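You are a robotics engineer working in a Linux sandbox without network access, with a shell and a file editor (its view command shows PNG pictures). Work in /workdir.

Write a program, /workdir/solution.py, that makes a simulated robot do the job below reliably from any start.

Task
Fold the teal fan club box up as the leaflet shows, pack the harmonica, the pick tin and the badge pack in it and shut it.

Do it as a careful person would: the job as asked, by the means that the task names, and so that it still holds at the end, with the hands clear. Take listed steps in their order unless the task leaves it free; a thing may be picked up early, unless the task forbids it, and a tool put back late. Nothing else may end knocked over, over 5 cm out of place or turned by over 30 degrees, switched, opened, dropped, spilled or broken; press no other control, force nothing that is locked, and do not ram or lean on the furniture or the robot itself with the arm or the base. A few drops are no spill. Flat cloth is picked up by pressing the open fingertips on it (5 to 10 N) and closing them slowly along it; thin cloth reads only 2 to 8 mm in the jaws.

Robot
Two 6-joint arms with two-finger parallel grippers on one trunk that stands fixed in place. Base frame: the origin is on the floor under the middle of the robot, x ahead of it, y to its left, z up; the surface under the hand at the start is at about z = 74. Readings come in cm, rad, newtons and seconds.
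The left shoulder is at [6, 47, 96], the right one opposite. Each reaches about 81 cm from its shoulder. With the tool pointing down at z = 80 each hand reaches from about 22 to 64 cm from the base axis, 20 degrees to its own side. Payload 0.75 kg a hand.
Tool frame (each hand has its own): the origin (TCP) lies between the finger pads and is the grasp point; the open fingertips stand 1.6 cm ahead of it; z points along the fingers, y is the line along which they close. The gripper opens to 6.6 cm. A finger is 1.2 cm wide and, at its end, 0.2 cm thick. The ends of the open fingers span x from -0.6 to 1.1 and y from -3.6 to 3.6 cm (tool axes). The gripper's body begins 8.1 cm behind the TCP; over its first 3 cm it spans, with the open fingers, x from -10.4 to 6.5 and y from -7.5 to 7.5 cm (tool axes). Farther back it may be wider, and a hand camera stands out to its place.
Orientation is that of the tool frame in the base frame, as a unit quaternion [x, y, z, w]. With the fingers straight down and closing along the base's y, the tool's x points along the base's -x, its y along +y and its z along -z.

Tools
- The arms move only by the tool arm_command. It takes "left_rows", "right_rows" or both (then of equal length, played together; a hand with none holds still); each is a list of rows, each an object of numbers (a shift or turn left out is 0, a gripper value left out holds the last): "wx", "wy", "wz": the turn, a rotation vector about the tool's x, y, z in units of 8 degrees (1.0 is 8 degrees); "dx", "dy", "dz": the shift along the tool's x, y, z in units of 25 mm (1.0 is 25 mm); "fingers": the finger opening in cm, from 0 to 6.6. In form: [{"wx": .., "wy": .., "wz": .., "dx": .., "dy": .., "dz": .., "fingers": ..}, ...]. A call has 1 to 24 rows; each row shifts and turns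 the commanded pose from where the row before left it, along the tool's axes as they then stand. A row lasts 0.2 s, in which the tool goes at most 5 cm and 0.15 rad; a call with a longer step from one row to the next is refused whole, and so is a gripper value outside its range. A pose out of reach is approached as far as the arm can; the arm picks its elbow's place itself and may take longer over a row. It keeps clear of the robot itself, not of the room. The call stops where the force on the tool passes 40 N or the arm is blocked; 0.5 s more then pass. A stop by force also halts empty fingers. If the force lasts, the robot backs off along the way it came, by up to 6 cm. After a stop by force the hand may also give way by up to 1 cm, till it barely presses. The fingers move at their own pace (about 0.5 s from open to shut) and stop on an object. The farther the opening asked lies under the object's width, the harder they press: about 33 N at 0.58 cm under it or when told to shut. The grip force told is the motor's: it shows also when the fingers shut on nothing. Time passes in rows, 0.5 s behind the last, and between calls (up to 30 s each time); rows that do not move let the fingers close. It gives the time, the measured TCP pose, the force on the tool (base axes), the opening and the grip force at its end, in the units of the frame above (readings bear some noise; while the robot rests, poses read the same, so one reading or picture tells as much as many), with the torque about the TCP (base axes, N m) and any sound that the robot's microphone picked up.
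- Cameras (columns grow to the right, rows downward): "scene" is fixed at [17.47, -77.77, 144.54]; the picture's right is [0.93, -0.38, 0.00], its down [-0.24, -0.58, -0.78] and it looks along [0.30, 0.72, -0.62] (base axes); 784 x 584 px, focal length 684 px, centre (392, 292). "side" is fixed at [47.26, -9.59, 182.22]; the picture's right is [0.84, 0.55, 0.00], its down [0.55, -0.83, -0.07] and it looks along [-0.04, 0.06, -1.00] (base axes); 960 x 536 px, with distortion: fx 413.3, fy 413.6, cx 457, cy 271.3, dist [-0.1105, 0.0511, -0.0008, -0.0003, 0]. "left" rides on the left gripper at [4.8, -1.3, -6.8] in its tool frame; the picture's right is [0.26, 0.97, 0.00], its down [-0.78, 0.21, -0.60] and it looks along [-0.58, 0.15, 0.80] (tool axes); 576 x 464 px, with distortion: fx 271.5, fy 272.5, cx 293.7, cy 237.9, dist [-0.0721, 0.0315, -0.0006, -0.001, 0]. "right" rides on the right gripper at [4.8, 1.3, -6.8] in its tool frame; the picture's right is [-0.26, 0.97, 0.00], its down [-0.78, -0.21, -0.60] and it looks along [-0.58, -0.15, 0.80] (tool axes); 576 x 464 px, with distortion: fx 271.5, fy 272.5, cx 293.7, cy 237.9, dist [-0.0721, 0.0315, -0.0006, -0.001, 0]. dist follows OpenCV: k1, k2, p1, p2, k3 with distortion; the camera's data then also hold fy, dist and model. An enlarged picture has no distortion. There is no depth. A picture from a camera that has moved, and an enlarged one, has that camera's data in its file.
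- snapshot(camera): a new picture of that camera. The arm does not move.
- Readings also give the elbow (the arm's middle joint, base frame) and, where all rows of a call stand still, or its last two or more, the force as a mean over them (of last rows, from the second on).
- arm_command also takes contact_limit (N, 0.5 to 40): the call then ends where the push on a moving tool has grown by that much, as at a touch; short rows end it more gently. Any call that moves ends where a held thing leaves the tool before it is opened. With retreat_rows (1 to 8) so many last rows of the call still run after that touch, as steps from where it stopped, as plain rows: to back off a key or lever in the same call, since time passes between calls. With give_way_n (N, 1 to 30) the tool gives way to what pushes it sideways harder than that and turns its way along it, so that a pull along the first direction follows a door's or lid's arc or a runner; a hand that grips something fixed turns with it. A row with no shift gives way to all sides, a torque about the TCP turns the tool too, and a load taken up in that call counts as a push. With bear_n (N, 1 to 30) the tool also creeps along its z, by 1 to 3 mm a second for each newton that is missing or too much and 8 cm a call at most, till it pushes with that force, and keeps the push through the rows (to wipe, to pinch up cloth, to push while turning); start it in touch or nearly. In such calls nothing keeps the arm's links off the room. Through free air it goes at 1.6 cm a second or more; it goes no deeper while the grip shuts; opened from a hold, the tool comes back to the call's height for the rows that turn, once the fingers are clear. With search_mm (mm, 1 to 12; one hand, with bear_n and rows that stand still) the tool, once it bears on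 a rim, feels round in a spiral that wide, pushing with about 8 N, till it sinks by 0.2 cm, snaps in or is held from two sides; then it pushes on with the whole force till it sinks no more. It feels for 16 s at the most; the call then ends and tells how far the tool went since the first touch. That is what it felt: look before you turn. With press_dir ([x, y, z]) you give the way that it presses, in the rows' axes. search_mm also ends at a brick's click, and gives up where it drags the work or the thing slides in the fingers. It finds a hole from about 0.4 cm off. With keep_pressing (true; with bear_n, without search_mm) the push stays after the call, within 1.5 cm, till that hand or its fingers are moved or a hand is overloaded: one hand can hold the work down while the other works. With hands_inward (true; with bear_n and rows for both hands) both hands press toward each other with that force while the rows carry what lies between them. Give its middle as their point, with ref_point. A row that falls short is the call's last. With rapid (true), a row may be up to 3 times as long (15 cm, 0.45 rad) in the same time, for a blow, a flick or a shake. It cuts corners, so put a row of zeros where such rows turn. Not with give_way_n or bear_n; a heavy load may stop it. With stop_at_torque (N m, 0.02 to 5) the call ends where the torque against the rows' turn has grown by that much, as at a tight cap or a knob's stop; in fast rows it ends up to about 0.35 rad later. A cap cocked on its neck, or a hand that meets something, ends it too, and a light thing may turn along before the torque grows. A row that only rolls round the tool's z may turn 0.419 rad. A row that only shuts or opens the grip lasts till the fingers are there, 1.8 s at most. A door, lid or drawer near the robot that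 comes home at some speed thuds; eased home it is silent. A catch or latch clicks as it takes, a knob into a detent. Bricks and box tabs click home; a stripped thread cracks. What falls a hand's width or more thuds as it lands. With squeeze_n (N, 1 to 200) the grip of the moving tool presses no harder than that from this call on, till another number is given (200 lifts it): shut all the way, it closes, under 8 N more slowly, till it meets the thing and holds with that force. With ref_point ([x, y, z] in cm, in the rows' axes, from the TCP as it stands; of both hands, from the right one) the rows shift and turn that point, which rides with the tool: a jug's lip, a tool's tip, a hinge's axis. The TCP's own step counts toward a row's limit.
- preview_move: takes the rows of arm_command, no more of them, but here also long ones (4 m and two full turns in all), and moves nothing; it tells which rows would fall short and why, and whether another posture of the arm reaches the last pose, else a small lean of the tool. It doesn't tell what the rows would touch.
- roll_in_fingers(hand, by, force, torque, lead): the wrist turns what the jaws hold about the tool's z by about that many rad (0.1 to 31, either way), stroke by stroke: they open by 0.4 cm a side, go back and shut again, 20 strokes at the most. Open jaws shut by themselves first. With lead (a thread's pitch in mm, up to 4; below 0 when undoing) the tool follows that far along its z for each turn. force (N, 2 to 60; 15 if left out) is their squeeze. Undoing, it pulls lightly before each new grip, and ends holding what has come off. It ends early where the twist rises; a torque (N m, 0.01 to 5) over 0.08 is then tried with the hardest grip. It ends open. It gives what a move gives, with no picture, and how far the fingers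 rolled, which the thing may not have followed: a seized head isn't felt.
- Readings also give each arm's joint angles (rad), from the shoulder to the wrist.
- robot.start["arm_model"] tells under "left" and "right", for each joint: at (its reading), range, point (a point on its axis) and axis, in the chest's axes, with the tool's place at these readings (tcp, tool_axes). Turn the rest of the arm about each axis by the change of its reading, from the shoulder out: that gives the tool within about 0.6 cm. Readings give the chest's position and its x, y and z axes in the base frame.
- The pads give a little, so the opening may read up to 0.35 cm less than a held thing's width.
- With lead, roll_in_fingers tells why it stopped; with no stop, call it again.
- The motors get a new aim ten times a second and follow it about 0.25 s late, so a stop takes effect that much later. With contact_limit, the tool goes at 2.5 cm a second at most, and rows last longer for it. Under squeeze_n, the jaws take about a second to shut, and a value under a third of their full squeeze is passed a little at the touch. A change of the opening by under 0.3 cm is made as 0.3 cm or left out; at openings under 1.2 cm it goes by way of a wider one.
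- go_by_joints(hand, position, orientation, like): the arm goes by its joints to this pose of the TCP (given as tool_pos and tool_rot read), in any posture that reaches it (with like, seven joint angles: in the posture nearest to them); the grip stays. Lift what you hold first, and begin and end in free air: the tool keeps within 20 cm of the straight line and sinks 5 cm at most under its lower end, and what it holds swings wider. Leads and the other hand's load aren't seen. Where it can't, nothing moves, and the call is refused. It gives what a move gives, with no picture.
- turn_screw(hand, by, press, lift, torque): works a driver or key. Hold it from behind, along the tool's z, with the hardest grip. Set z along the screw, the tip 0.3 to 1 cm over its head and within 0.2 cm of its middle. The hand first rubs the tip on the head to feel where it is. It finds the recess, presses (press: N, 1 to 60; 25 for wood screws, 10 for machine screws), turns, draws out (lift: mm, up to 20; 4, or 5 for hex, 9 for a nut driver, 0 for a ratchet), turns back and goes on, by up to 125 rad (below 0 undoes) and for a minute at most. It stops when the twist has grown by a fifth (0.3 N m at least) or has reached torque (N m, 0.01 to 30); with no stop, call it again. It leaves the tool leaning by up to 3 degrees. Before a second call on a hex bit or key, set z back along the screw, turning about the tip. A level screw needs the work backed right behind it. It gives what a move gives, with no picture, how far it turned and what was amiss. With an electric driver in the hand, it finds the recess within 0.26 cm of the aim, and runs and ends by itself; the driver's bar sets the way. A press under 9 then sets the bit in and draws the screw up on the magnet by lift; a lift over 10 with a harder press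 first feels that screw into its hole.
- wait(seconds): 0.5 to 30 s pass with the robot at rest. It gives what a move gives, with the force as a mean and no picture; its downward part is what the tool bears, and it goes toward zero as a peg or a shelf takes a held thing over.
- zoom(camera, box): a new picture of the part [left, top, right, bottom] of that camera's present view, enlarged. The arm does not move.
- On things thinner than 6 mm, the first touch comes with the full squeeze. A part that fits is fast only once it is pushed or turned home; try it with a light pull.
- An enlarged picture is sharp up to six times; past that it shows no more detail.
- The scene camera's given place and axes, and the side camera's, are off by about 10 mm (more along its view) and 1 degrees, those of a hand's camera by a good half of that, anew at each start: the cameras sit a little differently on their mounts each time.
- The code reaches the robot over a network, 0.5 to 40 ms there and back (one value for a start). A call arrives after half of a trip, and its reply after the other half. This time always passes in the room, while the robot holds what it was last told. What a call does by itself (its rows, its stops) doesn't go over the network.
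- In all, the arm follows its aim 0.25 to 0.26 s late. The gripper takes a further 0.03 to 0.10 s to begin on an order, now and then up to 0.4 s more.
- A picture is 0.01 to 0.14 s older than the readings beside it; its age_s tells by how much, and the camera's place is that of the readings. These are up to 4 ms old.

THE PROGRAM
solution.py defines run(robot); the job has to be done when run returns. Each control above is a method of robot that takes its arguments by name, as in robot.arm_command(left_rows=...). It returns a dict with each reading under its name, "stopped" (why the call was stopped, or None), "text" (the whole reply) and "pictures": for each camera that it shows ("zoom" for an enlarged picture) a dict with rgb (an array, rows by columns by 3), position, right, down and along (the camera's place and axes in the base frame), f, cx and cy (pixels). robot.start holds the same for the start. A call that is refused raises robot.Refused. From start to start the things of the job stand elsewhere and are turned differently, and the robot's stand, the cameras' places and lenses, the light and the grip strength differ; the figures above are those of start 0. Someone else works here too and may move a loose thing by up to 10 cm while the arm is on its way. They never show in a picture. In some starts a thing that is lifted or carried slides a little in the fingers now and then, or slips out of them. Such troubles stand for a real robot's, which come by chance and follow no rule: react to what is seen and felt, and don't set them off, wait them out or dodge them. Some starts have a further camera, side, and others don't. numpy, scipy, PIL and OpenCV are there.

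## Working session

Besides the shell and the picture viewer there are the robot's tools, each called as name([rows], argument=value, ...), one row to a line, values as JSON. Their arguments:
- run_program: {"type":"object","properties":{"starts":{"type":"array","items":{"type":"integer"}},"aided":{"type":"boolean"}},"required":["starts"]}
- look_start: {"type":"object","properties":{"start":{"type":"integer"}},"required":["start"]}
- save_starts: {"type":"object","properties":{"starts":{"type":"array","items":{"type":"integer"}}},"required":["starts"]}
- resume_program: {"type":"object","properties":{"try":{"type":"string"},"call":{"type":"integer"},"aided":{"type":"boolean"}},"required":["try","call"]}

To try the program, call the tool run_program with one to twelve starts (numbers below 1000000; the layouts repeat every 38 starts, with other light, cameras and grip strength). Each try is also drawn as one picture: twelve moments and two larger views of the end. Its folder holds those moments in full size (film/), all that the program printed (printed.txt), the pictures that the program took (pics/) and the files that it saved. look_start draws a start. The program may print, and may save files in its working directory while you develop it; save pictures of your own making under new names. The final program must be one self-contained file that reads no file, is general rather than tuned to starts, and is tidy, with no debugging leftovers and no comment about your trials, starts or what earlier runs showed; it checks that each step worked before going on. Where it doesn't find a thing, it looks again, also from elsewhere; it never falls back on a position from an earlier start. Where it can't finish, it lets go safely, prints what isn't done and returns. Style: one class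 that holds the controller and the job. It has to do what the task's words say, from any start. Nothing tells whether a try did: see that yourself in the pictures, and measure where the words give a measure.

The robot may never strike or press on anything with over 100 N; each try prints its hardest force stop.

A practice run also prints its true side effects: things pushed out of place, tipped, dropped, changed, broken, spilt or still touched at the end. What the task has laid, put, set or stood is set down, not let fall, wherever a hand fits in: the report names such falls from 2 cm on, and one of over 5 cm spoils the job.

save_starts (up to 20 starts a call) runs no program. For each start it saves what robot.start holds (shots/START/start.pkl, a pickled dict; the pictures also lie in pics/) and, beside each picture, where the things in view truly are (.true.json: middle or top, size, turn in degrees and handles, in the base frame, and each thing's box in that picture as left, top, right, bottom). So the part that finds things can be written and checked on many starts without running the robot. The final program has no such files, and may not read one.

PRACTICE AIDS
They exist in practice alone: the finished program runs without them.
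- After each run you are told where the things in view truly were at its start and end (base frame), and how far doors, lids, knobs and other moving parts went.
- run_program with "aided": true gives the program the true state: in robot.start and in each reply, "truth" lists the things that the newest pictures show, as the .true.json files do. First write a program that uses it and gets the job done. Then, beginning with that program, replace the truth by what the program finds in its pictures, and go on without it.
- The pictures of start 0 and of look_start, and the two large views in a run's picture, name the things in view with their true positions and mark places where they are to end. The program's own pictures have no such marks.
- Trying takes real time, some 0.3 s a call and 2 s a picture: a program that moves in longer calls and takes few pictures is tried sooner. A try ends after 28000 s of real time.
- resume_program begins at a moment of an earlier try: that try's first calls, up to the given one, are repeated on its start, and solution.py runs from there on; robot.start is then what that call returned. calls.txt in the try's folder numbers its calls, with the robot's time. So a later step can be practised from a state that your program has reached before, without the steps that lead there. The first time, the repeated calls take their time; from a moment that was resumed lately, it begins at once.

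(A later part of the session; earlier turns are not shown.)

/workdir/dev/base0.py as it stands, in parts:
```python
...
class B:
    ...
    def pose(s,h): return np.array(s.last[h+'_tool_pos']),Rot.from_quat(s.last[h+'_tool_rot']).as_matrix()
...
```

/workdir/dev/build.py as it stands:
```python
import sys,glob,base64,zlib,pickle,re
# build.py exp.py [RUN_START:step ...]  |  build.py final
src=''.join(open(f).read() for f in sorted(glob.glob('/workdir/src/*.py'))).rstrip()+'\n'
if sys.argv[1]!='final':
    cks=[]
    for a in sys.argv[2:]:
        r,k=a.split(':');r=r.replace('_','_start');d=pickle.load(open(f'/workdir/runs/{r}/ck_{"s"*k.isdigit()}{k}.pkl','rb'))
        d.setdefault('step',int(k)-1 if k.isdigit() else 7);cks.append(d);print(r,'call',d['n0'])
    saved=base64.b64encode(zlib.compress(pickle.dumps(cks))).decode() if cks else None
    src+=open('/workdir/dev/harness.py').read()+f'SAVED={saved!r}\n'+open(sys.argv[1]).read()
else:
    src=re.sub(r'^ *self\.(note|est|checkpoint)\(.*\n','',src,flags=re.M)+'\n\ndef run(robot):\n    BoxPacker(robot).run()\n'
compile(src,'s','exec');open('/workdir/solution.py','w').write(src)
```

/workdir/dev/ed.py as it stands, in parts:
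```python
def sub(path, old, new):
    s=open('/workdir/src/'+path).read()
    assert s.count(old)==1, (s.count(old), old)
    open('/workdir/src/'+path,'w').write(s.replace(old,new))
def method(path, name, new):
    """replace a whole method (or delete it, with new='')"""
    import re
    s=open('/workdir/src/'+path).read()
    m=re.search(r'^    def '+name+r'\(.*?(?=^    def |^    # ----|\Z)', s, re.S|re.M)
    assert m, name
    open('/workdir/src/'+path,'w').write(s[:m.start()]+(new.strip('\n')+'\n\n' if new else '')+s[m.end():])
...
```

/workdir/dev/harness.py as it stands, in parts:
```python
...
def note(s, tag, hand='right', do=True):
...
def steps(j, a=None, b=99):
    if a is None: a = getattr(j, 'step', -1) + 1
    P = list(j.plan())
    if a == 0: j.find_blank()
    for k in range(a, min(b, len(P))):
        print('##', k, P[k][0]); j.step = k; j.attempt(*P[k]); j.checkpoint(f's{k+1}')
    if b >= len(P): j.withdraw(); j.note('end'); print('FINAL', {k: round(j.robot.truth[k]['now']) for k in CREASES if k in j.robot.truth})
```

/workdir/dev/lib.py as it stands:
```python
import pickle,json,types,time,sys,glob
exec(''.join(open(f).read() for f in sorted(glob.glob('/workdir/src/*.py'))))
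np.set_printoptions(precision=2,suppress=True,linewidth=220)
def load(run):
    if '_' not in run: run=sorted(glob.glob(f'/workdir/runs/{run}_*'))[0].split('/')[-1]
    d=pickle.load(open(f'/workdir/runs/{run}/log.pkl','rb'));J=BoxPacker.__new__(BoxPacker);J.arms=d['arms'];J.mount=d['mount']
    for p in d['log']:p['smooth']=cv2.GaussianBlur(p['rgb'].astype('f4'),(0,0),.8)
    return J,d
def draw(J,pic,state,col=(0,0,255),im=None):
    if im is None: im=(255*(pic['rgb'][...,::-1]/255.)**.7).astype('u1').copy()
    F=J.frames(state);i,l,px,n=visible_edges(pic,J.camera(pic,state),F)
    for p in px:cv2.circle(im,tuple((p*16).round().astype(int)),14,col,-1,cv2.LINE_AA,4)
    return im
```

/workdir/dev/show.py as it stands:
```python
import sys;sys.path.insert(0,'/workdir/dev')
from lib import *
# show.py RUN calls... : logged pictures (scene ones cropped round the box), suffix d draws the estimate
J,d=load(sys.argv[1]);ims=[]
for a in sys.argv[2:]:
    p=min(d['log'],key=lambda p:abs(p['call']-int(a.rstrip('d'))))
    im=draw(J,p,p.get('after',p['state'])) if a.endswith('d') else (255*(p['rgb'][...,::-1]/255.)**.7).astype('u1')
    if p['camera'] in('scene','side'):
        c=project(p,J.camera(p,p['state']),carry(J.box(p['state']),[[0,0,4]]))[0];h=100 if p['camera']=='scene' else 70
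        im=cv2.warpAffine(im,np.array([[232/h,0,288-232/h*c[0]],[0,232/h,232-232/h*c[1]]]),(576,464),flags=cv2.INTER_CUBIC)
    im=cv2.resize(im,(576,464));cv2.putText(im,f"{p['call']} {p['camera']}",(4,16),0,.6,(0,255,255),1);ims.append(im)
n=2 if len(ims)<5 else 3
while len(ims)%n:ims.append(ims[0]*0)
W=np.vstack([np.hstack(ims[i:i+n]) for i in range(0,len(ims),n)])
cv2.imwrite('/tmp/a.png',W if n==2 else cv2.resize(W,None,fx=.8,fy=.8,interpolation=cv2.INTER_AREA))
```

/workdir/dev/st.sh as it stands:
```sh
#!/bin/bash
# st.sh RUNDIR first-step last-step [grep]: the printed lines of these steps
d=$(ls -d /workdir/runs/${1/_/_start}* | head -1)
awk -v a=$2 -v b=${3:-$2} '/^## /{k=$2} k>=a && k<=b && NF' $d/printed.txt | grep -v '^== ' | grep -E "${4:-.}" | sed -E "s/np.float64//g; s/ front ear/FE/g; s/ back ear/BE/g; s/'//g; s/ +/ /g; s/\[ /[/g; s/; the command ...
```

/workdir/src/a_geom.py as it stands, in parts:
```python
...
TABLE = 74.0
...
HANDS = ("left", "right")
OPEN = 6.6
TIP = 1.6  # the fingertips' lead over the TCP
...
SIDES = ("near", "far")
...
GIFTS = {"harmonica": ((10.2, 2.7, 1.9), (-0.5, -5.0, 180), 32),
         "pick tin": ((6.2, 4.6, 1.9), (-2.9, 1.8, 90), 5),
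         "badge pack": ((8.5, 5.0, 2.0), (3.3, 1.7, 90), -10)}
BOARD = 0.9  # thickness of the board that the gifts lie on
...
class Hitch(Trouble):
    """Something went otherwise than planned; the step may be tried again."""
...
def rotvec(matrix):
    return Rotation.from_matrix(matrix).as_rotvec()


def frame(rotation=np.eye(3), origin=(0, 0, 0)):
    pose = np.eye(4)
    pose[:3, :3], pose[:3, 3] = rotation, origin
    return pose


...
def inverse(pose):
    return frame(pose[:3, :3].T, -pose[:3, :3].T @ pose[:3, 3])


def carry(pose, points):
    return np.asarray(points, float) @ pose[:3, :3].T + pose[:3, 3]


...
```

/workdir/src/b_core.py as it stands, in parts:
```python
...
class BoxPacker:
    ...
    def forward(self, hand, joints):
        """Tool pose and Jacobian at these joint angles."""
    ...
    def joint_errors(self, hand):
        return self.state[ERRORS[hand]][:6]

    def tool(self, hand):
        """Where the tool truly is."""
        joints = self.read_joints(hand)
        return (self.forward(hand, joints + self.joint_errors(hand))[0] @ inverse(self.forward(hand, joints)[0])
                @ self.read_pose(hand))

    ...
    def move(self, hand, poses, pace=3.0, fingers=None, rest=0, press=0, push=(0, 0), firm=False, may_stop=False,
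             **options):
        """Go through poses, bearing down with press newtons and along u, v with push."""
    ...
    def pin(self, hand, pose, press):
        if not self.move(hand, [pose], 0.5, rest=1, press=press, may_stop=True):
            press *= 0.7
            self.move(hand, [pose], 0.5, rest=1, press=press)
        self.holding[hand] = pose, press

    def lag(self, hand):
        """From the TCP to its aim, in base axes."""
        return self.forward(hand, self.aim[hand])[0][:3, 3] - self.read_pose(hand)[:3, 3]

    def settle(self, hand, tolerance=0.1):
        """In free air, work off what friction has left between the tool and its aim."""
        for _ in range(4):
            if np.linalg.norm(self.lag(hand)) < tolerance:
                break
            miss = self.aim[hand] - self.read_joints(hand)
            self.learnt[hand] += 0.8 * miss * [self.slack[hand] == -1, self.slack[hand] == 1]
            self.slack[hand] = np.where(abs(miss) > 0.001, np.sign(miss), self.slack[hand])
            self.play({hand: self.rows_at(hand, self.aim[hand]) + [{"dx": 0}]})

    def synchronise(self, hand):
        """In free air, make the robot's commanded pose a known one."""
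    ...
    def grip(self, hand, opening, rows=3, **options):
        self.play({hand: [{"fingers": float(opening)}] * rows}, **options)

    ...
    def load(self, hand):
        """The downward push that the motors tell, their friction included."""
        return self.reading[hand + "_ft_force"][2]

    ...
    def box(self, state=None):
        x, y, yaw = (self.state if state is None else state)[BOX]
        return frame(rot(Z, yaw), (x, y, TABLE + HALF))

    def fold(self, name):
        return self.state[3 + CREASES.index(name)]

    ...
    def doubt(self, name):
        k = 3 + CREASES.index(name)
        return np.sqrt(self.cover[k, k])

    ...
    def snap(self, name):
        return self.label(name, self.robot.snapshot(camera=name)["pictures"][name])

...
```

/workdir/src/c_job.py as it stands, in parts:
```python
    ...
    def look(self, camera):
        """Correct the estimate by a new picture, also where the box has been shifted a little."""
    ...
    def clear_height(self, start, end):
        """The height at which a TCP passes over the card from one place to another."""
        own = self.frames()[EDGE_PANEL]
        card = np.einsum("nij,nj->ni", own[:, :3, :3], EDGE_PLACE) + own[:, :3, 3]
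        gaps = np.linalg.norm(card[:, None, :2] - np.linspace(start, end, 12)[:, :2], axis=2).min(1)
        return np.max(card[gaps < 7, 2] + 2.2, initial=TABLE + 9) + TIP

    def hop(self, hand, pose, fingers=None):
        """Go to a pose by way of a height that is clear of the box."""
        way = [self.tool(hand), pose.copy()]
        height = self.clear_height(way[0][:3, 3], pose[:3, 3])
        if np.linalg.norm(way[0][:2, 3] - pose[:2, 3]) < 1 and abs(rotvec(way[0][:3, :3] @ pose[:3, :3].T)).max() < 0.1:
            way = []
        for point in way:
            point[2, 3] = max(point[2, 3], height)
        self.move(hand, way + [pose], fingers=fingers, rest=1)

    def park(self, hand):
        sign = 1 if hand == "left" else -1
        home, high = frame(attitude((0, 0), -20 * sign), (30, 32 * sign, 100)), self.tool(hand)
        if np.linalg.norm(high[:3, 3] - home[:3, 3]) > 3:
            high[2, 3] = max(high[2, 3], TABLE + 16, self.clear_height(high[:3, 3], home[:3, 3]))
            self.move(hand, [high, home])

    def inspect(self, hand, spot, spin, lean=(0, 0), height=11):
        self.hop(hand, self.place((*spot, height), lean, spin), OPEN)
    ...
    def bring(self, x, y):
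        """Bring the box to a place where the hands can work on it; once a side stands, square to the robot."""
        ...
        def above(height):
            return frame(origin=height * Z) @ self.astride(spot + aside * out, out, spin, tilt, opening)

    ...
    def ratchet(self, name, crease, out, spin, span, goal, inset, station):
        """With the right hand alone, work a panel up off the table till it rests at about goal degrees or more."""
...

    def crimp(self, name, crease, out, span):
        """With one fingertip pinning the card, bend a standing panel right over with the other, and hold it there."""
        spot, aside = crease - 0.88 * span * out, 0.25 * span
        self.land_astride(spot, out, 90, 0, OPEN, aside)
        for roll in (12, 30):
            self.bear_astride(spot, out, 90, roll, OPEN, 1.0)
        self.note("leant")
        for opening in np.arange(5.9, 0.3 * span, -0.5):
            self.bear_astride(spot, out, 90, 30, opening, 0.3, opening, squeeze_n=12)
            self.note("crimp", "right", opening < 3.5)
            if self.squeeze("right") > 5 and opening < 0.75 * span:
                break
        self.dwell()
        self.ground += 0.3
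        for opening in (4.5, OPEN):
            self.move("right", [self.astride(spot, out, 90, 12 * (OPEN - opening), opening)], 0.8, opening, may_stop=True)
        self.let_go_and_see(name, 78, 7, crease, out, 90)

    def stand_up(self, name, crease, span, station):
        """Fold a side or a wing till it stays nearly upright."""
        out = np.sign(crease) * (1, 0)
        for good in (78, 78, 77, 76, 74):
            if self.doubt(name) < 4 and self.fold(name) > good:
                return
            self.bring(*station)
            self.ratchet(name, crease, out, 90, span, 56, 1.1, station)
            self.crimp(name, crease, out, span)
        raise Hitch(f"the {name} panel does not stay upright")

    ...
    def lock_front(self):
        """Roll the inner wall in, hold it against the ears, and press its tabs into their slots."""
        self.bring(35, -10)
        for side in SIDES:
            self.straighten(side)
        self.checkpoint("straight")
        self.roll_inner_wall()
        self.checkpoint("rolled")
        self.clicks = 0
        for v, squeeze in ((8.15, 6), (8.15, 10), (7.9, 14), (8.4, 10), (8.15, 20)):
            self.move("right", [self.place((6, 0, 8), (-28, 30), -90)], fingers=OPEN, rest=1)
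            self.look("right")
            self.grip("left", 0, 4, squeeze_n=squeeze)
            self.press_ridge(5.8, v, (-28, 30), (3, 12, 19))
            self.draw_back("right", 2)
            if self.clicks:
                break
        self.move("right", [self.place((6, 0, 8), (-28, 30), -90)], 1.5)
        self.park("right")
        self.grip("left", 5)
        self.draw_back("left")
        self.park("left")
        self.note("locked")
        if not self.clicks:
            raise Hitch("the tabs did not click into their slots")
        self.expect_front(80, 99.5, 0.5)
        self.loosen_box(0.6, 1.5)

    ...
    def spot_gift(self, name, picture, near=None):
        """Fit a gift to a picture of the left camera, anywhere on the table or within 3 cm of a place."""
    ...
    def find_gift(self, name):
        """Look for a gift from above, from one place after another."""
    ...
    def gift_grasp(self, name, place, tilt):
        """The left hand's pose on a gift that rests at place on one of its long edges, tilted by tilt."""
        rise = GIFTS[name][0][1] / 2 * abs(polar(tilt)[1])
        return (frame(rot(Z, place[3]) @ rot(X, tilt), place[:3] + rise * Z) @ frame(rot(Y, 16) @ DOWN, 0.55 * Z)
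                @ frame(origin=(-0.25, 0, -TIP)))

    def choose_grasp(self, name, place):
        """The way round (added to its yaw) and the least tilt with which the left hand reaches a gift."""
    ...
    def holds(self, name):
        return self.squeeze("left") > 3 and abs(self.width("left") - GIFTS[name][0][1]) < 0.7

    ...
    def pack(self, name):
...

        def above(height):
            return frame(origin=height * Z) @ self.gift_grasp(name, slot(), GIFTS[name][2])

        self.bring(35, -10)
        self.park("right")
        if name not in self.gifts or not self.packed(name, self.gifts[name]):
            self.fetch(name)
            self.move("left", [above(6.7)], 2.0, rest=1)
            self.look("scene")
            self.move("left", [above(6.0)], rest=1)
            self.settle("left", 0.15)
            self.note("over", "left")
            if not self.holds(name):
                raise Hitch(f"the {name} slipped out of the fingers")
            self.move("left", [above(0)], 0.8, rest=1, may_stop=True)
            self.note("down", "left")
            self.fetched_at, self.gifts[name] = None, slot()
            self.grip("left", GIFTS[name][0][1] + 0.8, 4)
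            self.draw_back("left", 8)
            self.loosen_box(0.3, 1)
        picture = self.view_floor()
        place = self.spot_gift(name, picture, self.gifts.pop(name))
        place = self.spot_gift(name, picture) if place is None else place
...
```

```bash
cd /workdir; dev/st.sh 062_0 8 9 | cut -c1-200; cat dev/sum.sh; for r in 061_start0 061_start3 062_start0; do python3 - <<E
import pickle,glob,numpy as np
for f in sorted(glob.glob('runs/$r/ck_s*.pkl')):
    d=pickle.load(open(f,'rb'))
    print(f[5:],{h:np.degrees(abs(v).max(0)).round(1).tolist() for h,v in d['learnt'].items()})
E
done 2>&1 | tail -14
```

```text
## 8 lock the front wall
 steered 537 (35.5,-10.2,-1,0) {near: 86.3} aim [-8.84 9.54 2.35] is [-8.59 9.56 2.44] F [3 -0 12.] w 0.19 31.3
 straight 553 (36,-9.8,0,0) {near: 80.1} aim [-7.89 -0.45 9.29] is [-8.28 -0.28 9.42] F [0 1 -3.] w 3.0 0.0
 straight 565 (35.7,-9.8,1,0) {far: 79.7} aim [7.72 -0.52 9.55] is [7.51 -0.52 9.63] F [-1 1 -3.] w 3.0 0.1
 est [35.6 -9.5 1.4]
 roll (87,5,46) 581 (35.8,-9.7,1,0) {front: 90.7,top: 6.1,inner: 36.6,nearFE: 91,farFE: 91.1} aim [-3.9 8.08 6.59] is [-3.7 8.13 6.64] F [-3 7 3.] w 5.24 0.0
 roll (90,11,100) 585 (35.8,-9.7,1,0) {front: 92.7,top: 14.2,inner: 77.7,nearFE: 103.4,farFE: 103.2} aim [-3.9 7.03 2.9 ] is [-3.58 6.52 3.86] F [-5 9 14.] w 5.32 1.1
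 roll (90,35,120) 589 (35.8,-9.7,1,0) {front: 91.1,top: 0.2,inner: 107.2,near: 83,nearFE: 97.1,far: 82.8,farFE: 96.9} aim [-3.9 7.85 1.74] is [-3.57 6.81 4.04] F [-7 15 2
 pinched 594 (35.8,-9.7,1,0) {top: 50.9,inner: 121.4,near: 87.5,nearFE: 89.9,far: 87.5,farFE: 89.9} aim [-3.9 8.35 1.5 ] is [-3.61 8.12 1.99] F [4 -9 -4.] w 1.25 3.7
 press 3 607 (35.8,-9.7,74.3,1,1) aim [5.8 8.15 5.05] is [5.67 8.25 5.61] F [-6 -7 9.] w 0.0 18.0
 press 12 609 (35.9,-9.8,74.6,2,3) {top: 55.5,inner: 119.7,back: -1.7} aim [5.8 8.15 5.05] is [5.69 8.4 5.57] F [-7 -7 19.] w 0.0 18.2
 press 19 611 (36,-9.8,74.5,2,2) {top: 69.8,inner: 107.7} aim [5.8 8.15 5.05] is [5.75 8.32 5.43] F [-9 -8 26.] w 0.0 18.5
 press 3 623 (35.9,-9.8,74.3,2,1) {top: 65.2,inner: 114.6} aim [5.8 8.15 5.05] is [5.63 7.99 5.43] F [2 -1 10.] w 0.0 18.0
 press 12 625 (35.9,-9.8,74.4,2,1) aim [5.8 8.15 5.05] is [5.66 8.06 5.41] F [3 0 23.] w 0.0 18.0
 press 19 627 (35.9,-9.8,74.4,2,1) {top: 68.4,inner: 111.6} aim [5.8 8.15 5.05] is [5.67 8.05 5.39] F [-7 -6 27.] w 0.0 18.6
 press 3 639 (35.8,-9.9,74.3,1,1) aim [5.8 7.9 5.05] is [5.96 8.05 5.55] F [-2 -2 9.] w 0.0 19.7
 press 12 641 (35.9,-10,74.4,1,1) aim [5.8 7.9 5.05] is [5.98 8.15 5.55] F [-9 -7 21.] w 0.0 19.2
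 press 19 643 (35.9,-9.9,74.4,1,1) aim [5.8 7.9 5.05] is [5.99 8.17 5.53] F [3 0 28.] w 0.0 19.4
 press 3 653 (35.8,-9.9,74.3,1,1) aim [5.8 8.4 5.05] is [5.82 8.42 5.75] F [-0 -1 11.] w 0.0 23.3
 press 12 655 (35.8,-9.9,74.4,1,1) aim [5.8 8.4 5.05] is [5.85 8.46 5.72] F [1 -0 21.] w 0.0 22.8
 NOTE call 656 heard: click,click
 press 19 657 (35.8,-9.9,74.3,1,1) {top: 81,inner: 99.5} aim [5.8 8.4 5.05] is [5.85 8.38 5.61] F [-6 -3 28.] w 0.0 23.1
 locked 664 (35.8,-10,1,0) {top: 79.5,back: -0.1} aim [-6.79 -22.23 24.25] is [-7.09 -22.36 24.29] F [4 2 -1.] w 0.0 23.1
## 9 press the front wall home
 press 3 674 (35.8,-9.9,1,0) {front: 89.5} aim [-0 8.05 5.05] is [-0.01 8.1 5.37] F [-0 -0 9.] w 0.0 11.5
 press 14 676 (35.8,-9.9,74.3,1,1) aim [-0 8.05 5.05] is [0.01 8.18 5.36] F [1 0 21.] w 0.0 12.0
 press 22 678 (35.8,-9.9,1,1) {top: 84.1,inner: 96.4} aim [-0 8.05 5.05] is [0.02 8.1 5.32] F [-1 -2 26.] w 0.0 11.6
 seated 682 (35.8,-9.9,1,0) {top: 90.8,inner: 88.4,near: 89.5,far: 89.5} aim [0.01 8.1 13.21] is [0.15 8.12 13.52] F [1 1 -4.] w 0.0 11.9
#!/bin/bash
# sum.sh [from run number]: one line per try, with hitches
n=${1:-$(ls /workdir/runs | tail -1 | cut -c1-3)}
for d in /workdir/runs/*; do k=$(basename $d | cut -c1-3); [ $((10#$k)) -ge $((10#$n)) ] || continue
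echo "#### $(basename $d) $(grep '^== checkpoint' $d/printed.txt | tail -1 | cut -c14-) calls $(wc -l < $d/calls.txt)"; grep -E '^[a-z][a-z ]*: |^FINAL|Error|^Not done|thud' $d/printed.txt | sed -E "s/ front ear/FE/g; s/ back ear/BE/g; s/'//g" | cut -c1-200; done; date
061_start3/ck_s2.pkl {'left': [0.0, 0.0, 0.0, 0.0, 0.0, 0.0], 'right': [0.0, 0.0, 0.0, 0.0, 0.0, 0.0]}
061_start3/ck_s3.pkl {'left': [0.0, 0.0, 0.0, 0.0, 0.0, 0.0], 'right': [0.0, 0.0, 0.0, 0.0, 0.0, 0.0]}
061_start3/ck_s4.pkl {'left': [0.0, 0.0, 0.0, 0.0, 0.0, 0.0], 'right': [0.0, 0.0, 0.0, 0.0, 0.0, 0.0]}
061_start3/ck_s5.pkl {'left': [0.0, 0.0, 0.0, 0.0, 0.0, 0.0], 'right': [0.0, 0.0, 0.0, 0.0, 0.0, 0.0]}
061_start3/ck_s6.pkl {'left': [0.1, 0.2, 0.0, 0.2, 0.2, 0.2], 'right': [0.2, 0.0, 0.3, 0.1, 0.3, 0.2]}
061_start3/ck_s7.pkl {'left': [0.1, 0.5, 0.0, 0.1, 0.2, 0.3], 'right': [0.2, 0.3, 0.3, 0.4, 0.2, 0.4]}
061_start3/ck_s8.pkl {'left': [0.0, 0.0, 0.0, 0.0, 0.0, 0.0], 'right': [0.0, 0.2, 0.0, 0.3, 0.1, 0.3]}
062_start0/ck_s10.pkl {'left': [0.2, 0.1, 0.9, 0.6, 0.3, 0.5], 'right': [0.1, 0.5, 0.4, 0.1, 0.4, 0.3]}
062_start0/ck_s11.pkl {'left': [0.2, 0.1, 0.9, 0.6, 0.3, 0.5], 'right': [0.0, 0.0, 0.0, 0.0, 0.0, 0.0]}
062_start0/ck_s12.pkl {'left': [0.2, 0.1, 0.9, 0.6, 0.3, 0.5], 'right': [0.0, 0.0, 0.0, 0.0, 0.0, 0.0]}
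062_start0/ck_s13.pkl {'left': [0.2, 0.1, 0.9, 0.6, 0.3, 0.5], 'right': [0.0, 0.0, 0.0, 0.0, 0.0, 0.0]}
062_start0/ck_s14.pkl {'left': [0.4, 0.2, 1.9, 1.1, 0.9, 0.6], 'right': [0.2, 0.1, 0.3, 0.2, 0.2, 0.2]}
062_start0/ck_s9.pkl {'left': [0.2, 0.1, 0.9, 0.6, 0.3, 0.5], 'right': [0.1, 0.4, 0.8, 0.3, 0.1, 0.5]}
062_start0/ck_straight.pkl {'left': [0.1, 0.0, 0.9, 0.2, 0.4, 0.2], 'right': [0.1, 0.3, 0.3, 0.1, 0.5, 0.4]}
```

```bash
cd /workdir; cat > dev/mv.py <<'E'
import sys;sys.path.insert(0,'/workdir/dev')
from lib import *
# mv.py RUN first last [hand]: aims and places of the fingertips in the box frame
J,d=load(sys.argv[1]);a,b=map(int,sys.argv[2:4])
for n,h,aim,sl,q,T,C,F in d['moves']:
    if a<=n<=b and h in (sys.argv[4:] or HANDS):
        p=([p for p in d['log'] if p['call']<=n] or d['log'][:1])[-1];J.state=p.get('after',p['state']);I=inverse(J.box())
        A=I@J.forward(h,aim+J.joint_errors(h))[0];R=I@J.forward(h,q+J.joint_errors(h))[0]
        print(n,h[0],'aim',carry(A,(.25,0,TIP)),'is',carry(R,(.25,0,TIP)),'F',np.round(F[:3]),'dq',np.degrees(aim-q).round(1))
E
python3 dev/mv.py 062_start0 940 962; python3 dev/mv.py 062_start0 566 596 left;  python3 dev/show.py 062_start0 585 589 594 611 627 657
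```

```text
940 r aim [-13.8    0.16   2.86] is [-13.75   0.12   2.78] F [-1.  0. -4.] dq [-0.1 -0.2  0.1  0.4 -0.1 -0.8]
941 r aim [-13.8    0.16   7.26] is [-13.81   0.16   7.14] F [ 1.  2. -3.] dq [-0.1 -0.3  0.2  0.1 -0.1 -0.2]
942 r aim [-13.82   0.15   8.35] is [-13.85   0.13   8.11] F [-1.  1. -5.] dq [ 0.1 -0.4  0.1 -0.2 -0.   0.1]
944 r aim [ -5.45 -22.22  24.25] is [ -5.22 -22.17  24.66] F [4. 2. 1.] dq [ 0.1  0.2  0.6  0.1 -0.2 -0. ]
945 l aim [-0.  0.  6.] is [-0.46  0.25  5.39] F [-4.  8.  2.] dq [-0.1  0.  -1.1 -0.5  0.4  0.1]
947 l aim [-0.    0.    0.85] is [-0.42  0.09  0.6 ] F [ 0. -1.  2.] dq [-0.1  0.3 -1.2 -0.7  0.8  0.2]
948 l aim [-0.    0.    0.85] is [-0.48  0.19  0.19] F [-5.  9.  3.] dq [-0.1 -0.1 -1.2 -0.7  0.8  0.3]
949 l aim [-0.    0.    0.85] is [-0.16 -0.03  0.74] F [-6.  9.  1.] dq [-0.1 -0.1 -0.1 -0.   0.1  0.1]
950 l aim [-0.    0.    0.85] is [-0.06 -0.11  0.72] F [-6. 10.  2.] dq [-0.1 -0.3  0.4 -0.  -0.1  0.1]
951 l aim [-0.    0.    0.85] is [0.2  0.06 0.85] F [-1.  1. -3.] dq [ 0.1 -0.3  0.7  0.2 -0.6 -0.2]
952 l aim [-0.    0.    0.25] is [0.02 0.26 0.21] F [-2.  2. 17.] dq [ 0.1  0.3 -0.6 -0.1  0.  -0. ]
953 l aim [-0.    0.    0.25] is [0.03 0.24 0.16] F [-5.  9. 29.] dq [ 0.1  0.2 -0.5 -0.1  0.  -0.1]
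954 r aim [ -2.   -33.     6.23] is [ -1.9  -32.96   6.4 ] F [ 1. -1.  2.] dq [-0.1  0.3  0.  -0.1 -0.1  0.1]
956 r aim [ -2.   -30.71   1.78] is [ -1.59 -30.76   1.84] F [ 1. -1.  4.] dq [-0.1 -0.1  0.6  0.3 -0.  -0.6]
957 r aim [ -2.   -30.71   1.78] is [ -1.94 -30.66   1.76] F [ 4. -1. -4.] dq [-0.1 -0.1  0.1 -0.1 -0.   0.4]
958 r aim [ -2.   -30.71   1.78] is [ -1.92 -30.71   1.85] F [ 4. -0. -5.] dq [-0.1  0.1  0.1  0.3 -0.  -1.1]
959 r aim [ -2.   -30.71   1.78] is [ -2.04 -30.68   1.82] F [ 1. -0.  0.] dq [-0.1  0.1 -0.1  0.2 -0.  -0.8]
961 r aim [-2.   -5.97 22.67] is [-2.01 -6.18 22.72] F [-5. -8.  0.] dq [ 0.3  0.2 -0.3 -0.2 -0.1 -0.2]
574 l aim [-3.9  18.66  9.11] is [-3.74 18.4   9.41] F [ 1. -0.  2.] dq [ 0.1 -0.   0.7  0.7 -0.4 -1. ]
576 l aim [-3.9  17.16  6.11] is [-3.92 17.02  6.13] F [-3.  4.  2.] dq [-0.1 -0.1  0.1 -0.4 -0.2  0.3]
577 l aim [-3.9  17.16  6.11] is [-3.9  17.19  6.04] F [ 0. -1. -4.] dq [ 0.  -0.1  0.4  1.9 -0.2 -1.7]
578 l aim [-3.9  13.12  7.01] is [-3.88 13.09  7.16] F [-3.  4.  3.] dq [ 0.   0.1  0.2  0.7 -0.2 -0.6]
579 l aim [-3.9   9.71  7.21] is [-3.74  9.81  7.14] F [-3.  4.  2.] dq [ 0.3 -0.2  0.1 -0.2 -0.3  0.4]
580 l aim [-3.9   8.08  6.59] is [-3.66  8.11  6.69] F [-3.  6.  3.] dq [ 0.3 -0.   0.3  0.6 -0.2 -0.8]
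582 l aim [-3.9   6.92  5.09] is [-3.68  6.92  5.41] F [-4.  6.  6.] dq [ 0.2  0.3  0.2  0.6 -0.2 -0.7]
583 l aim [-3.9   6.65  3.64] is [-3.7   6.6   3.85] F [-3.  8. 10.] dq [ 0.4 -0.   0.4 -0.  -0.8  0.3]
584 l aim [-3.9   7.03  2.9 ] is [-3.59  6.52  3.87] F [-5.  9. 14.] dq [ 0.1  0.6  0.6 -0.7 -0.2  0.8]
586 l aim [-3.9   7.27  2.42] is [-3.64  6.49  4.07] F [-7. 15. 22.] dq [-0.2  1.3  0.7  0.1 -0.2 -0.4]
587 l aim [-3.9   7.55  2.02] is [-3.61  6.64  4.1 ] F [-8. 16. 25.] dq [-0.1  1.8  0.6 -0.7 -0.1  0.3]
588 l aim [-3.9   7.85  1.74] is [-3.58  6.78  4.06] F [-8. 14. 26.] dq [-0.2  2.   0.7 -0.3 -0.  -0.3]
590 l aim [-3.9   8.21  1.54] is [-3.48  7.77  2.26] F [-2.  2. 10.] dq [ 0.2  0.5  0.5  0.   0.3 -0.1]
591 l aim [-3.9   8.48  1.45] is [-3.59  8.03  1.94] F [-1.  2.  6.] dq [ 0.   0.3  0.3  0.2  0.6 -0.2]
592 l aim [-3.9   8.35  1.5 ] is [-3.58  8.12  1.92] F [-2.  5.  3.] dq [ 0.2  0.5 -0.1  0.   0.6 -0. ]
593 l aim [-3.9   8.35  1.5 ] is [-3.62  8.1   1.98] F [ 4. -8. -4.] dq [ 0.3  0.2  0.8 -0.5 -0.4  0.4]
```

View /tmp/a.png

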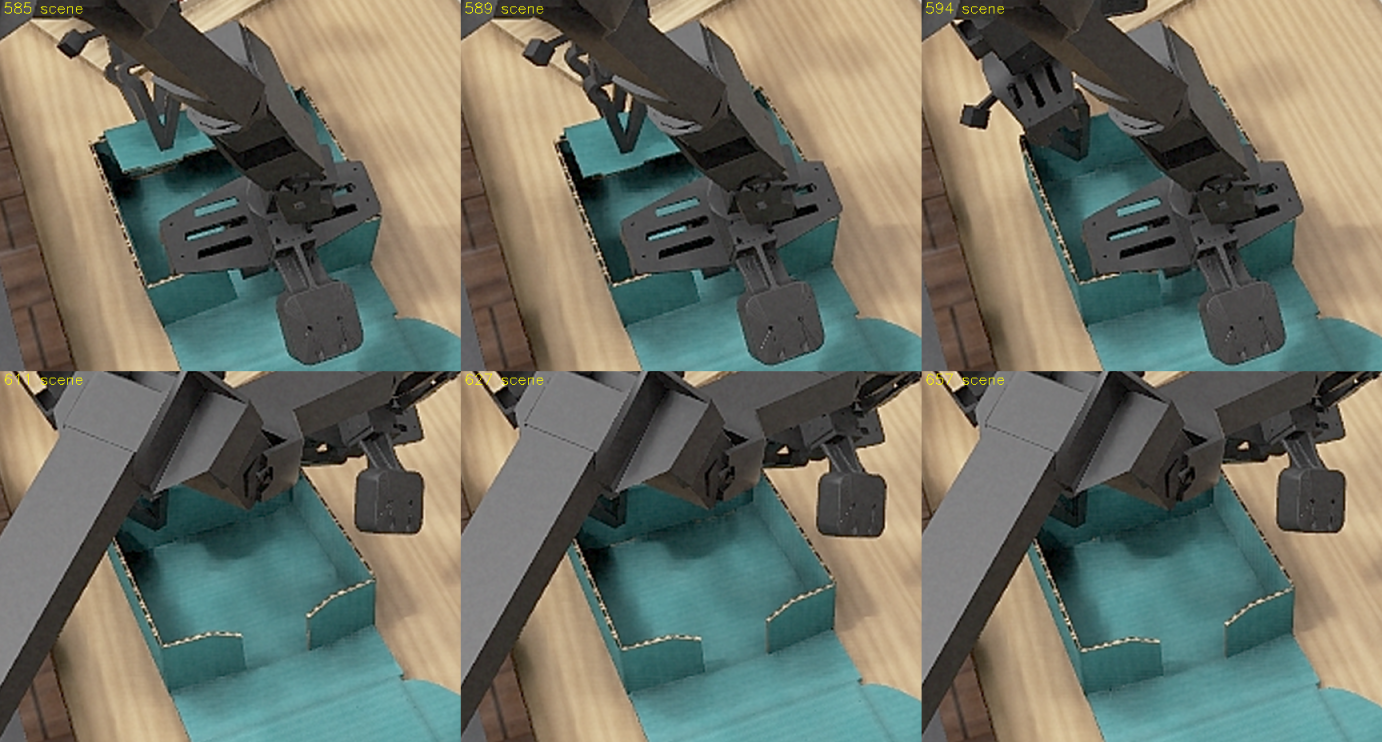

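```bash
cd /workdir; cat dev/ed.py; cat > /tmp/e.py <<'E'
exec(open('/workdir/dev/ed.py').read())
sub(C,'''            self.learnt[hand] += 0.8 * miss * [self.slack[hand] == -1, self.slack[hand] == 1]
''','''            self.learnt[hand] += 0.8 * miss * [self.slack[hand] == -1, self.slack[hand] == 1]
            self.learnt[hand] = np.clip(self.learnt[hand], -0.02, 0.02)
''')
sub(J,'''        way = [self.tool(hand), pose.copy()]
        height = self.clear_height(way[0][:3, 3], pose[:3, 3])
        if np.linalg.norm(way[0][:2, 3] - pose[:2, 3]) < 1 and abs(rotvec(way[0][:3, :3] @ pose[:3, :3].T)).max() < 0.1:
            way = []
''','''        way = [self.tool(hand), pose.copy()]
        height = self.clear_height(way[0][:3, 3], pose[:3, 3])
        if np.linalg.norm(way[0][:2, 3] - pose[:2, 3]) < 1 and abs(rotvec(way[0][:3, :3] @ pose[:3, :3].T)).max() < 0.1:
            way = []
        else:
            self.learnt[hand] = np.zeros((2, 6))
''')
sub(J,'''            self.move(hand, [high, home])
''','''            self.move(hand, [high, home])
            self.synchronise(hand)
''')
sub(J,'''    def crimp(self, name, crease, out, span):''','''    def crimp(self, name, crease, out, span, least):''')
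sub(J,'''        for opening in np.arange(5.9, 0.3 * span, -0.5):''','''        for opening in np.linspace(5.9, least, 8):''')
sub(J,'''            self.note("crimp", "right", opening < 3.5)''','''            self.note("crimp", "right", opening < least + 0.1)''')
sub(J,'''        for good in (78, 78, 77, 76, 74):
            if self.doubt(name) < 4 and self.fold(name) > good:
                return
            self.bring(*station)
            self.ratchet(name, crease, out, 90, span, 56, 1.1, station)
            self.crimp(name, crease, out, span)
''','''        for tries, good in enumerate((82, 82, 79, 77, 75)):
            if self.doubt(name) < 4 and self.fold(name) > good:
                return
            self.bring(*station)
            self.ratchet(name, crease, out, 90, span, 56, 1.1, station)
            self.crimp(name, crease, out, span, (0.47 if name in SIDES else 0.43) * span - 0.25 * min(tries, 2))
''')
sub(J,'''        for v, squeeze in ((8.15, 6), (8.15, 10), (7.9, 14), (8.4, 10), (8.15, 20)):
            self.move("right", [self.place((6, 0, 8), (-28, 30), -90)], fingers=OPEN, rest=1)
            self.look("right")
            self.grip("left", 0, 4, squeeze_n=squeeze)
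''','''        pinch = self.tool("left")
        for v, squeeze in ((8.4, 8), (8.4, 12), (8.15, 6), (8.6, 10), (8.3, 20), (8.0, 10)):
            self.move("right", [self.place((6, 0, 8), (-28, 30), -90)], fingers=OPEN, rest=1)
            self.look("right")
            self.grip("left", 0, 4, squeeze_n=squeeze)
            self.pin("left", pinch, 7)
''')
method(J,'fetch','''    def hover(self, name):
        """Come to rest with the open left fingers just over a gift, following it if it is moved meanwhile."""
        heights = []
        for _ in range(10):
            if not heights:
                place = self.gifts[name] = self.find_gift(name)
                turned, tilt = self.choose_grasp(name, place)
                place, heights = place + (0, 0, 0, turned), [8, 4.5, 2.7]
            place[2] = TABLE + BOARD
            self.hop("left", frame(origin=heights[0] * Z) @ self.gift_grasp(name, place, tilt), OPEN)
            if len(heights) == 1:
                self.settle("left", 0.15)
            aimed, place = place, self.spot_gift(name, self.snap("left"), place)
            self.note(f"{name} at {place}", "left")
            if place is None:
                heights = []
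            elif len(heights) > 1:
                heights.pop(0)
            elif np.linalg.norm((place - aimed)[:2]) < 0.5:
                return place, tilt
        raise Hitch(f"the {name} does not lie still")

    def fetch(self, name):
        """Feel for what a gift lies on, take it across its width with the left hand and lift it over the walls."""
        def at(underside):
            return self.gift_grasp(name, np.array([*place[:2], underside, place[3]]), tilt)

        place, tilt = self.hover(name)
        self.move("left", [at(TABLE + BOARD + 2)], 0.8, min(OPEN, GIFTS[name][0][1] + 1.3), 2)
        for underside in TABLE + np.array([1.7, 0.7, 0, -0.6, -1.1]):
            self.move("left", [at(underside)], 0.6, rest=1)
            if self.lag("left")[2] < -0.45:
                break
        underside -= self.lag("left")[2] - 0.45
        self.note(f"felt {underside:.2f}", "left")
        if underside > TABLE + BOARD + 0.7:
            raise Hitch(f"the fingers did not get down beside the {name}")
        self.move("left", [at(underside)], 0.6, rest=1)
        self.grip("left", 0, 6, squeeze_n=22)
        self.note("gripped", "left")
        if not self.holds(name):
            raise Hitch(f"the {name} was not gripped")
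        self.fetched_at = at(underside)
        self.learnt["left"] = np.zeros((2, 6))
        self.move("left", [at(underside + 2)], 0.6)
        self.move("left", [at(TABLE + 7.5)], 1.5)
''')
sub(J,'''            self.move("left", [above(6.7)], 2.0, rest=1)
            self.look("scene")
            self.move("left", [above(6.0)], rest=1)
''','''            self.move("left", [above(7.2)], 2.0, rest=1)
            self.look("left")
            self.move("left", [above(6.5)], rest=1)
''')
sub(J,'''self.move("left", [above(0)], 0.8, rest=1, may_stop=True)''','''self.move("left", [above(-0.15)], 0.8, rest=1, may_stop=True)''')
E
python3 /tmp/e.py; cat dev/mock.py | head -70
```

```text
def sub(path, old, new):
    s=open('/workdir/src/'+path).read()
    assert s.count(old)==1, (s.count(old), old)
    open('/workdir/src/'+path,'w').write(s.replace(old,new))
def method(path, name, new):
    """replace a whole method (or delete it, with new='')"""
    import re
    s=open('/workdir/src/'+path).read()
    m=re.search(r'^    def '+name+r'\(.*?(?=^    def |^    # ----|\Z)', s, re.S|re.M)
    assert m, name
    open('/workdir/src/'+path,'w').write(s[:m.start()]+(new.strip('\n')+'\n\n' if new else '')+s[m.end():])
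J='c_job.py';C='b_core.py';G='a_geom.py'
# kinematic dry run of solution.py: mock.py START [true box x y yaw]
import sys,pickle,os,io,contextlib,json
import numpy as np
G={};exec(open('/workdir/solution.py').read(),G);globals().update({k:v for k,v in G.items() if not k.startswith('__')})
os.makedirs('/tmp/mock',exist_ok=True);os.chdir('/tmp/mock')
from scipy.spatial import cKDTree
def cub(x,y,z):
    g=[np.linspace(a,b,int(abs(b-a)/1.)+2) for a,b in(x,y,z)];p=np.stack(np.meshgrid(*g),-1).reshape(-1,3)
    return p[np.any([(p[:,k]==g[k][0])|(p[:,k]==g[k][-1]) for k in range(3)],0)]
BODY=np.vstack([cub((-3,3),(-7.5,7.5),(-8.1,-11)),cub((-10.4,-3),(-2.5,2.5),(-8.1,-13)),cub((3.5,6.5),(-2.6,2.6),(-5.8,-8.3)),cub((3,5),(-1.5,1.5),(-8,-13)),cub((-3,3),(-3,3),(-11,-22))])
def hull(w):
    f=[(0.3+a*(.5+.37*t),sg*(w/2+b*(.2+.44*t)),TIP-t) for t in np.arange(0,8,1.) for a in(-1,0,1) for b in(0,1) for sg in(-1,1)]
    return np.vstack([BODY,f])
CARD=[]
for k,n in enumerate(NAMES):
    g=np.stack(np.meshgrid(np.arange(-14,14,.5),np.arange(-35,20,.5)),-1).reshape(-1,2);g=np.vstack([g[within(PANELS[n][3],g)],EDGE_PLACE[EDGE_PANEL==k,:2]]);CARD.append(np.c_[g,0*g[:,0]])
JOB=[]
_i=G['Dev'].__init__
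def init(s,*a): JOB.append(s);_i(s,*a)
G['Dev'].__init__=init
_par=G['Dev'].pinch_and_roll;import glob
G['Dev'].squeeze=lambda s,h:5
G['Dev'].width=lambda s,h:max(.3,s.reading[h+'_grip_width'])
def _note(s,t,h='right',d=1):
    m.tag=t
    if t.startswith('press'): s.clicks=2
G['Dev'].note=_note
G['Dev'].load=lambda s,h:21
G['Dev'].est=lambda s:0
G['Dev'].holds=lambda s,n:True
TR={o['name']:o for f in glob.glob(f'/workdir/shots/{sys.argv[1]}/pics/*.true.json') for o in json.load(open(f))['things']}
G['Dev'].spot_gift=lambda s,n,p,near=None:np.array([*TR[n]['centre'][:2],74.9,TR[n]['yaw']] if near is None else near,float)
G['Dev'].pinch_and_roll=lambda s,o,sp,span,a,most,lim:(_par(s,o,sp,span,a,most,lim),min(lim,a+most+25))[1]
def _track(s,p,*a,**k):
    for n in CREASES:
        if s.doubt(n)>4: s.expect(n,getattr(s,'mockrest',{}).get(n,s.fold(n)+27*('ear' in n)+3*(n in SIGN or 'wing' in n)),1)
    return 100
G['Dev'].track=_track
class Mock:
    Refused=RuntimeError
    def __init__(s,d):
        d['truth']=[dict(name=n,now=60) for n in CREASES]
        s.start=d;s.J=BoxPacker(s);s.q={h:s.J.read_joints(h) for h in HANDS};s.c={h:s.J.read_pose(h) for h in HANDS};s.w={h:6.6 for h in HANDS};s.t=0;s.n=0
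        if SAVED:
            v=min(pickle.loads(zlib.decompress(base64.b64decode(SAVED))),key=lambda d:d['reading']['time']);s.c=dict(v['command']);s.q=dict(v['aim']);s.w={h:v['reading'][h+'_grip_width'] for h in HANDS};s.n=v['n0']
    def reply(s):
        s.n+=1;r=dict(s.start,time=s.t,text='',stopped=None);r.pop('truth',0)
        for h in HANDS:
            q=s.q[h]-s.J.softness(h,s.q[h]).mean(0);T=s.J.forward(h,q)[0]
            r.update({h+'_tool_pos':T[:3,3],h+'_tool_rot':Rotation.from_matrix(T[:3,:3]).as_quat(),h+'_joint angles':np.insert(q,2,0),h+'_grip_width':s.w[h]})
        return r
    def arm_command(s,left_rows=None,right_rows=None,**k):
        R=dict(left=left_rows,right=right_rows);n=max(len(r or[]) for r in R.values());assert n<=24;worst=[99,99,99,99,99];C=cKDTree(np.vstack([carry(f,c) for f,c in zip(JOB[0].frames(),CARD)]))
        for i in range(n):
            for h in HANDS:
                if R[h]:
                    r=R[h][i];x=np.r_[[r.get(a,0)*2.5 for a in('dx','dy','dz')],[np.radians(r.get(a,0)*8) for a in('wx','wy','wz')]]
                    assert np.linalg.norm(x[:3])<=5 and np.linalg.norm(x[3:])<=.15
                    s.c[h]=s.c[h]@twist(x);q=s.J.solve(h,s.c[h],s.q[h]);s.w[h]=r.get('fingers',s.w[h])
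                    if q is None:print('MOCK unreachable',s.n+1,h)
                    else:s.q[h]=q
            T={h:s.J.forward(h,s.q[h]-s.J.softness(h,s.q[h]).mean(0)+JOB[0].joint_errors(h))[0] for h in HANDS};P={h:carry(T[h],hull(s.w[h])) for h in HANDS};A=np.vstack(list(P.values()));B=np.vstack([p[:len(BODY)] for p in P.values()])
            worst=np.minimum(worst,[cKDTree(P['left']).query(P['right'],distance_upper_bound=6)[0].min(),np.hypot(np.maximum(A[:,0]-18.5,0),np.maximum(A[:,2]-83,0)).min(),B[:,2].min()-74,C.query(B,distance_upper_bound=6)[0].min(),np.r_[A[A[:,1]>7,2],99].min()-76.9])
        bad=np.where(worst<[2.3,1.2,1.2,1.2,1.2],worst.round(1),9);new=(bad!=getattr(s,'bad',9)).any() and (bad<9).any();s.bad=bad
        if new:print('MOCK call',s.n+1,'after',getattr(s,'tag',''),'hands/stand/table/card/items',worst)
        s.t+=.5+.2*n;return s.reply()
    def go_by_joints(s,hand,position,orientation,like=None):
        s.c[hand]=frame(Rotation.from_quat(orientation).as_matrix(),position);s.q[hand]=s.J.solve(hand,s.c[hand],s.q[hand]);return s.reply()
    def snapshot(s,camera):
        s.n+=1;p=s.start['pictures'][camera];return dict(text='',stopped=None,pictures={camera:dict(p,rgb=p['rgb']*0)})
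```

```bash
cd /workdir; cat > dev/full.py <<'E'
VERBOSE=(8,9,14,15,16,17)
def experiment(j): steps(j)
E
python3 dev/build.py dev/full.py; timeout 550 python3 dev/mock.py 1 2>&1 | grep -v '^$' | grep -v '^== ' | cut -c1-160 | tail -50
```

```text
## 10 fold the flap
MOCK call 464 after seated hands/stand/table/card/items [99.    1.04  9.15  4.17 21.48]
MOCK call 466 after seated hands/stand/table/card/items [99.    1.15  9.63  4.64 21.48]
## 11 fold the far wing
## 12 fold the near wing
MOCK call 616 after rolled hands/stand/table/card/items [99.    0.97  6.71  4.55 21.48]
MOCK call 618 after rolled hands/stand/table/card/items [99.    1.1   7.95  4.65 21.48]
## 13 raise the back wall
MOCK call 666 after steered hands/stand/table/card/items [99.    9.1   5.5   1.19 22.1 ]
## 14 pack the harmonica
MOCK call 699 after harmonica at [40.1 33.4 74.9 28. ] hands/stand/table/card/items [99.   17.    9.79 99.    0.52]
MOCK call 701 after harmonica at [40.1 33.4 74.9 28. ] hands/stand/table/card/items [99.   17.3  10.39 99.    1.  ]
MOCK call 704 after harmonica at [40.1 33.4 74.9 28. ] hands/stand/table/card/items [99.   17.2   9.83 99.    0.42]
MOCK call 705 after harmonica at [40.1 33.4 74.9 28. ] hands/stand/table/card/items [99.   16.99  8.61 99.   -0.8 ]
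MOCK call 706 after harmonica at [40.1 33.4 74.9 28. ] hands/stand/table/card/items [99.   16.89  7.61 99.   -1.8 ]
MOCK call 707 after harmonica at [40.1 33.4 74.9 28. ] hands/stand/table/card/items [99.   16.86  6.91 99.   -2.5 ]
MOCK call 708 after harmonica at [40.1 33.4 74.9 28. ] hands/stand/table/card/items [99.   16.87  6.32 99.   -3.09]
MOCK call 709 after harmonica at [40.1 33.4 74.9 28. ] hands/stand/table/card/items [99.   16.88  5.82 99.   -3.59]
MOCK call 710 after felt 73.34 hands/stand/table/card/items [99.   16.9   6.39 99.   -3.05]
MOCK call 712 after gripped hands/stand/table/card/items [99.   16.78  7.2  99.   -2.25]
MOCK call 713 after gripped hands/stand/table/card/items [99.   17.22 10.02 99.    0.54]
## 15 pack the pick tin
MOCK call 734 after pick tin at [  43.8   26.3   74.9 -152. ] hands/stand/table/card/items [99.   12.37  9.92 99.    0.41]
MOCK call 736 after pick tin at [  43.8   26.3   74.9 -152. ] hands/stand/table/card/items [99.   12.66 10.41 99.    0.98]
MOCK call 738 after pick tin at [  43.8   26.3   74.9 -152. ] hands/stand/table/card/items [99.   12.72 10.51 99.    1.1 ]
MOCK call 740 after pick tin at [  43.8   26.3   74.9 -152. ] hands/stand/table/card/items [99.   12.55  9.81 99.    0.4 ]
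MOCK call 741 after pick tin at [  43.8   26.3   74.9 -152. ] hands/stand/table/card/items [99.   12.26  8.61 99.   -0.8 ]
MOCK call 742 after pick tin at [  43.8   26.3   74.9 -152. ] hands/stand/table/card/items [99.   12.01  7.61 99.   -1.8 ]
MOCK call 743 after pick tin at [  43.8   26.3   74.9 -152. ] hands/stand/table/card/items [99.   11.84  6.91 99.   -2.5 ]
MOCK call 744 after pick tin at [  43.8   26.3   74.9 -152. ] hands/stand/table/card/items [99.   11.72  6.31 99.   -3.1 ]
MOCK call 745 after pick tin at [  43.8   26.3   74.9 -152. ] hands/stand/table/card/items [99.   11.65  5.82 99.   -3.6 ]
MOCK call 746 after felt 73.33 hands/stand/table/card/items [99.   11.72  6.28 99.   -3.13]
MOCK call 748 after gripped hands/stand/table/card/items [99.   11.85  7.15 99.   -2.23]
MOCK call 749 after gripped hands/stand/table/card/items [99.   12.63  9.94 99.    0.58]
## 16 pack the badge pack
MOCK call 769 after badge pack at [  48.2   17.9   74.9 -152. ] hands/stand/table/card/items [99.   16.53  9.7  99.    0.21]
MOCK call 771 after badge pack at [  48.2   17.9   74.9 -152. ] hands/stand/table/card/items [99.   16.82 10.37 99.    0.94]
MOCK call 773 after badge pack at [  48.2   17.9   74.9 -152. ] hands/stand/table/card/items [99.   16.97 10.5  99.    1.09]
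MOCK call 775 after badge pack at [  48.2   17.9   74.9 -152. ] hands/stand/table/card/items [99.   16.8   9.8  99.    0.39]
MOCK call 776 after badge pack at [  48.2   17.9   74.9 -152. ] hands/stand/table/card/items [99.   16.5   8.6  99.   -0.81]
MOCK call 777 after badge pack at [  48.2   17.9   74.9 -152. ] hands/stand/table/card/items [99.   16.27  7.6  99.   -1.81]
MOCK call 778 after badge pack at [  48.2   17.9   74.9 -152. ] hands/stand/table/card/items [99.   16.14  6.9  99.   -2.51]
MOCK call 779 after badge pack at [  48.2   17.9   74.9 -152. ] hands/stand/table/card/items [99.   16.06  6.31 99.   -3.11]
MOCK call 780 after badge pack at [  48.2   17.9   74.9 -152. ] hands/stand/table/card/items [99.   16.01  5.81 99.   -3.61]
MOCK call 781 after felt 73.32 hands/stand/table/card/items [99.   16.06  6.28 99.   -3.13]
MOCK call 783 after gripped hands/stand/table/card/items [99.   16.28  7.29 99.   -2.1 ]
MOCK call 784 after gripped hands/stand/table/card/items [99.   17.01 10.11 99.    0.75]
## 17 shut the lid
FINAL {'front': 60, 'top': 60, 'inner': 60, 'back': 60, 'lid': 60, 'flap': 60, 'near': 60, 'near front ear': 60, 'near back ear': 60, 'near wing': 60, 'far': 60
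ok 834 1066
```

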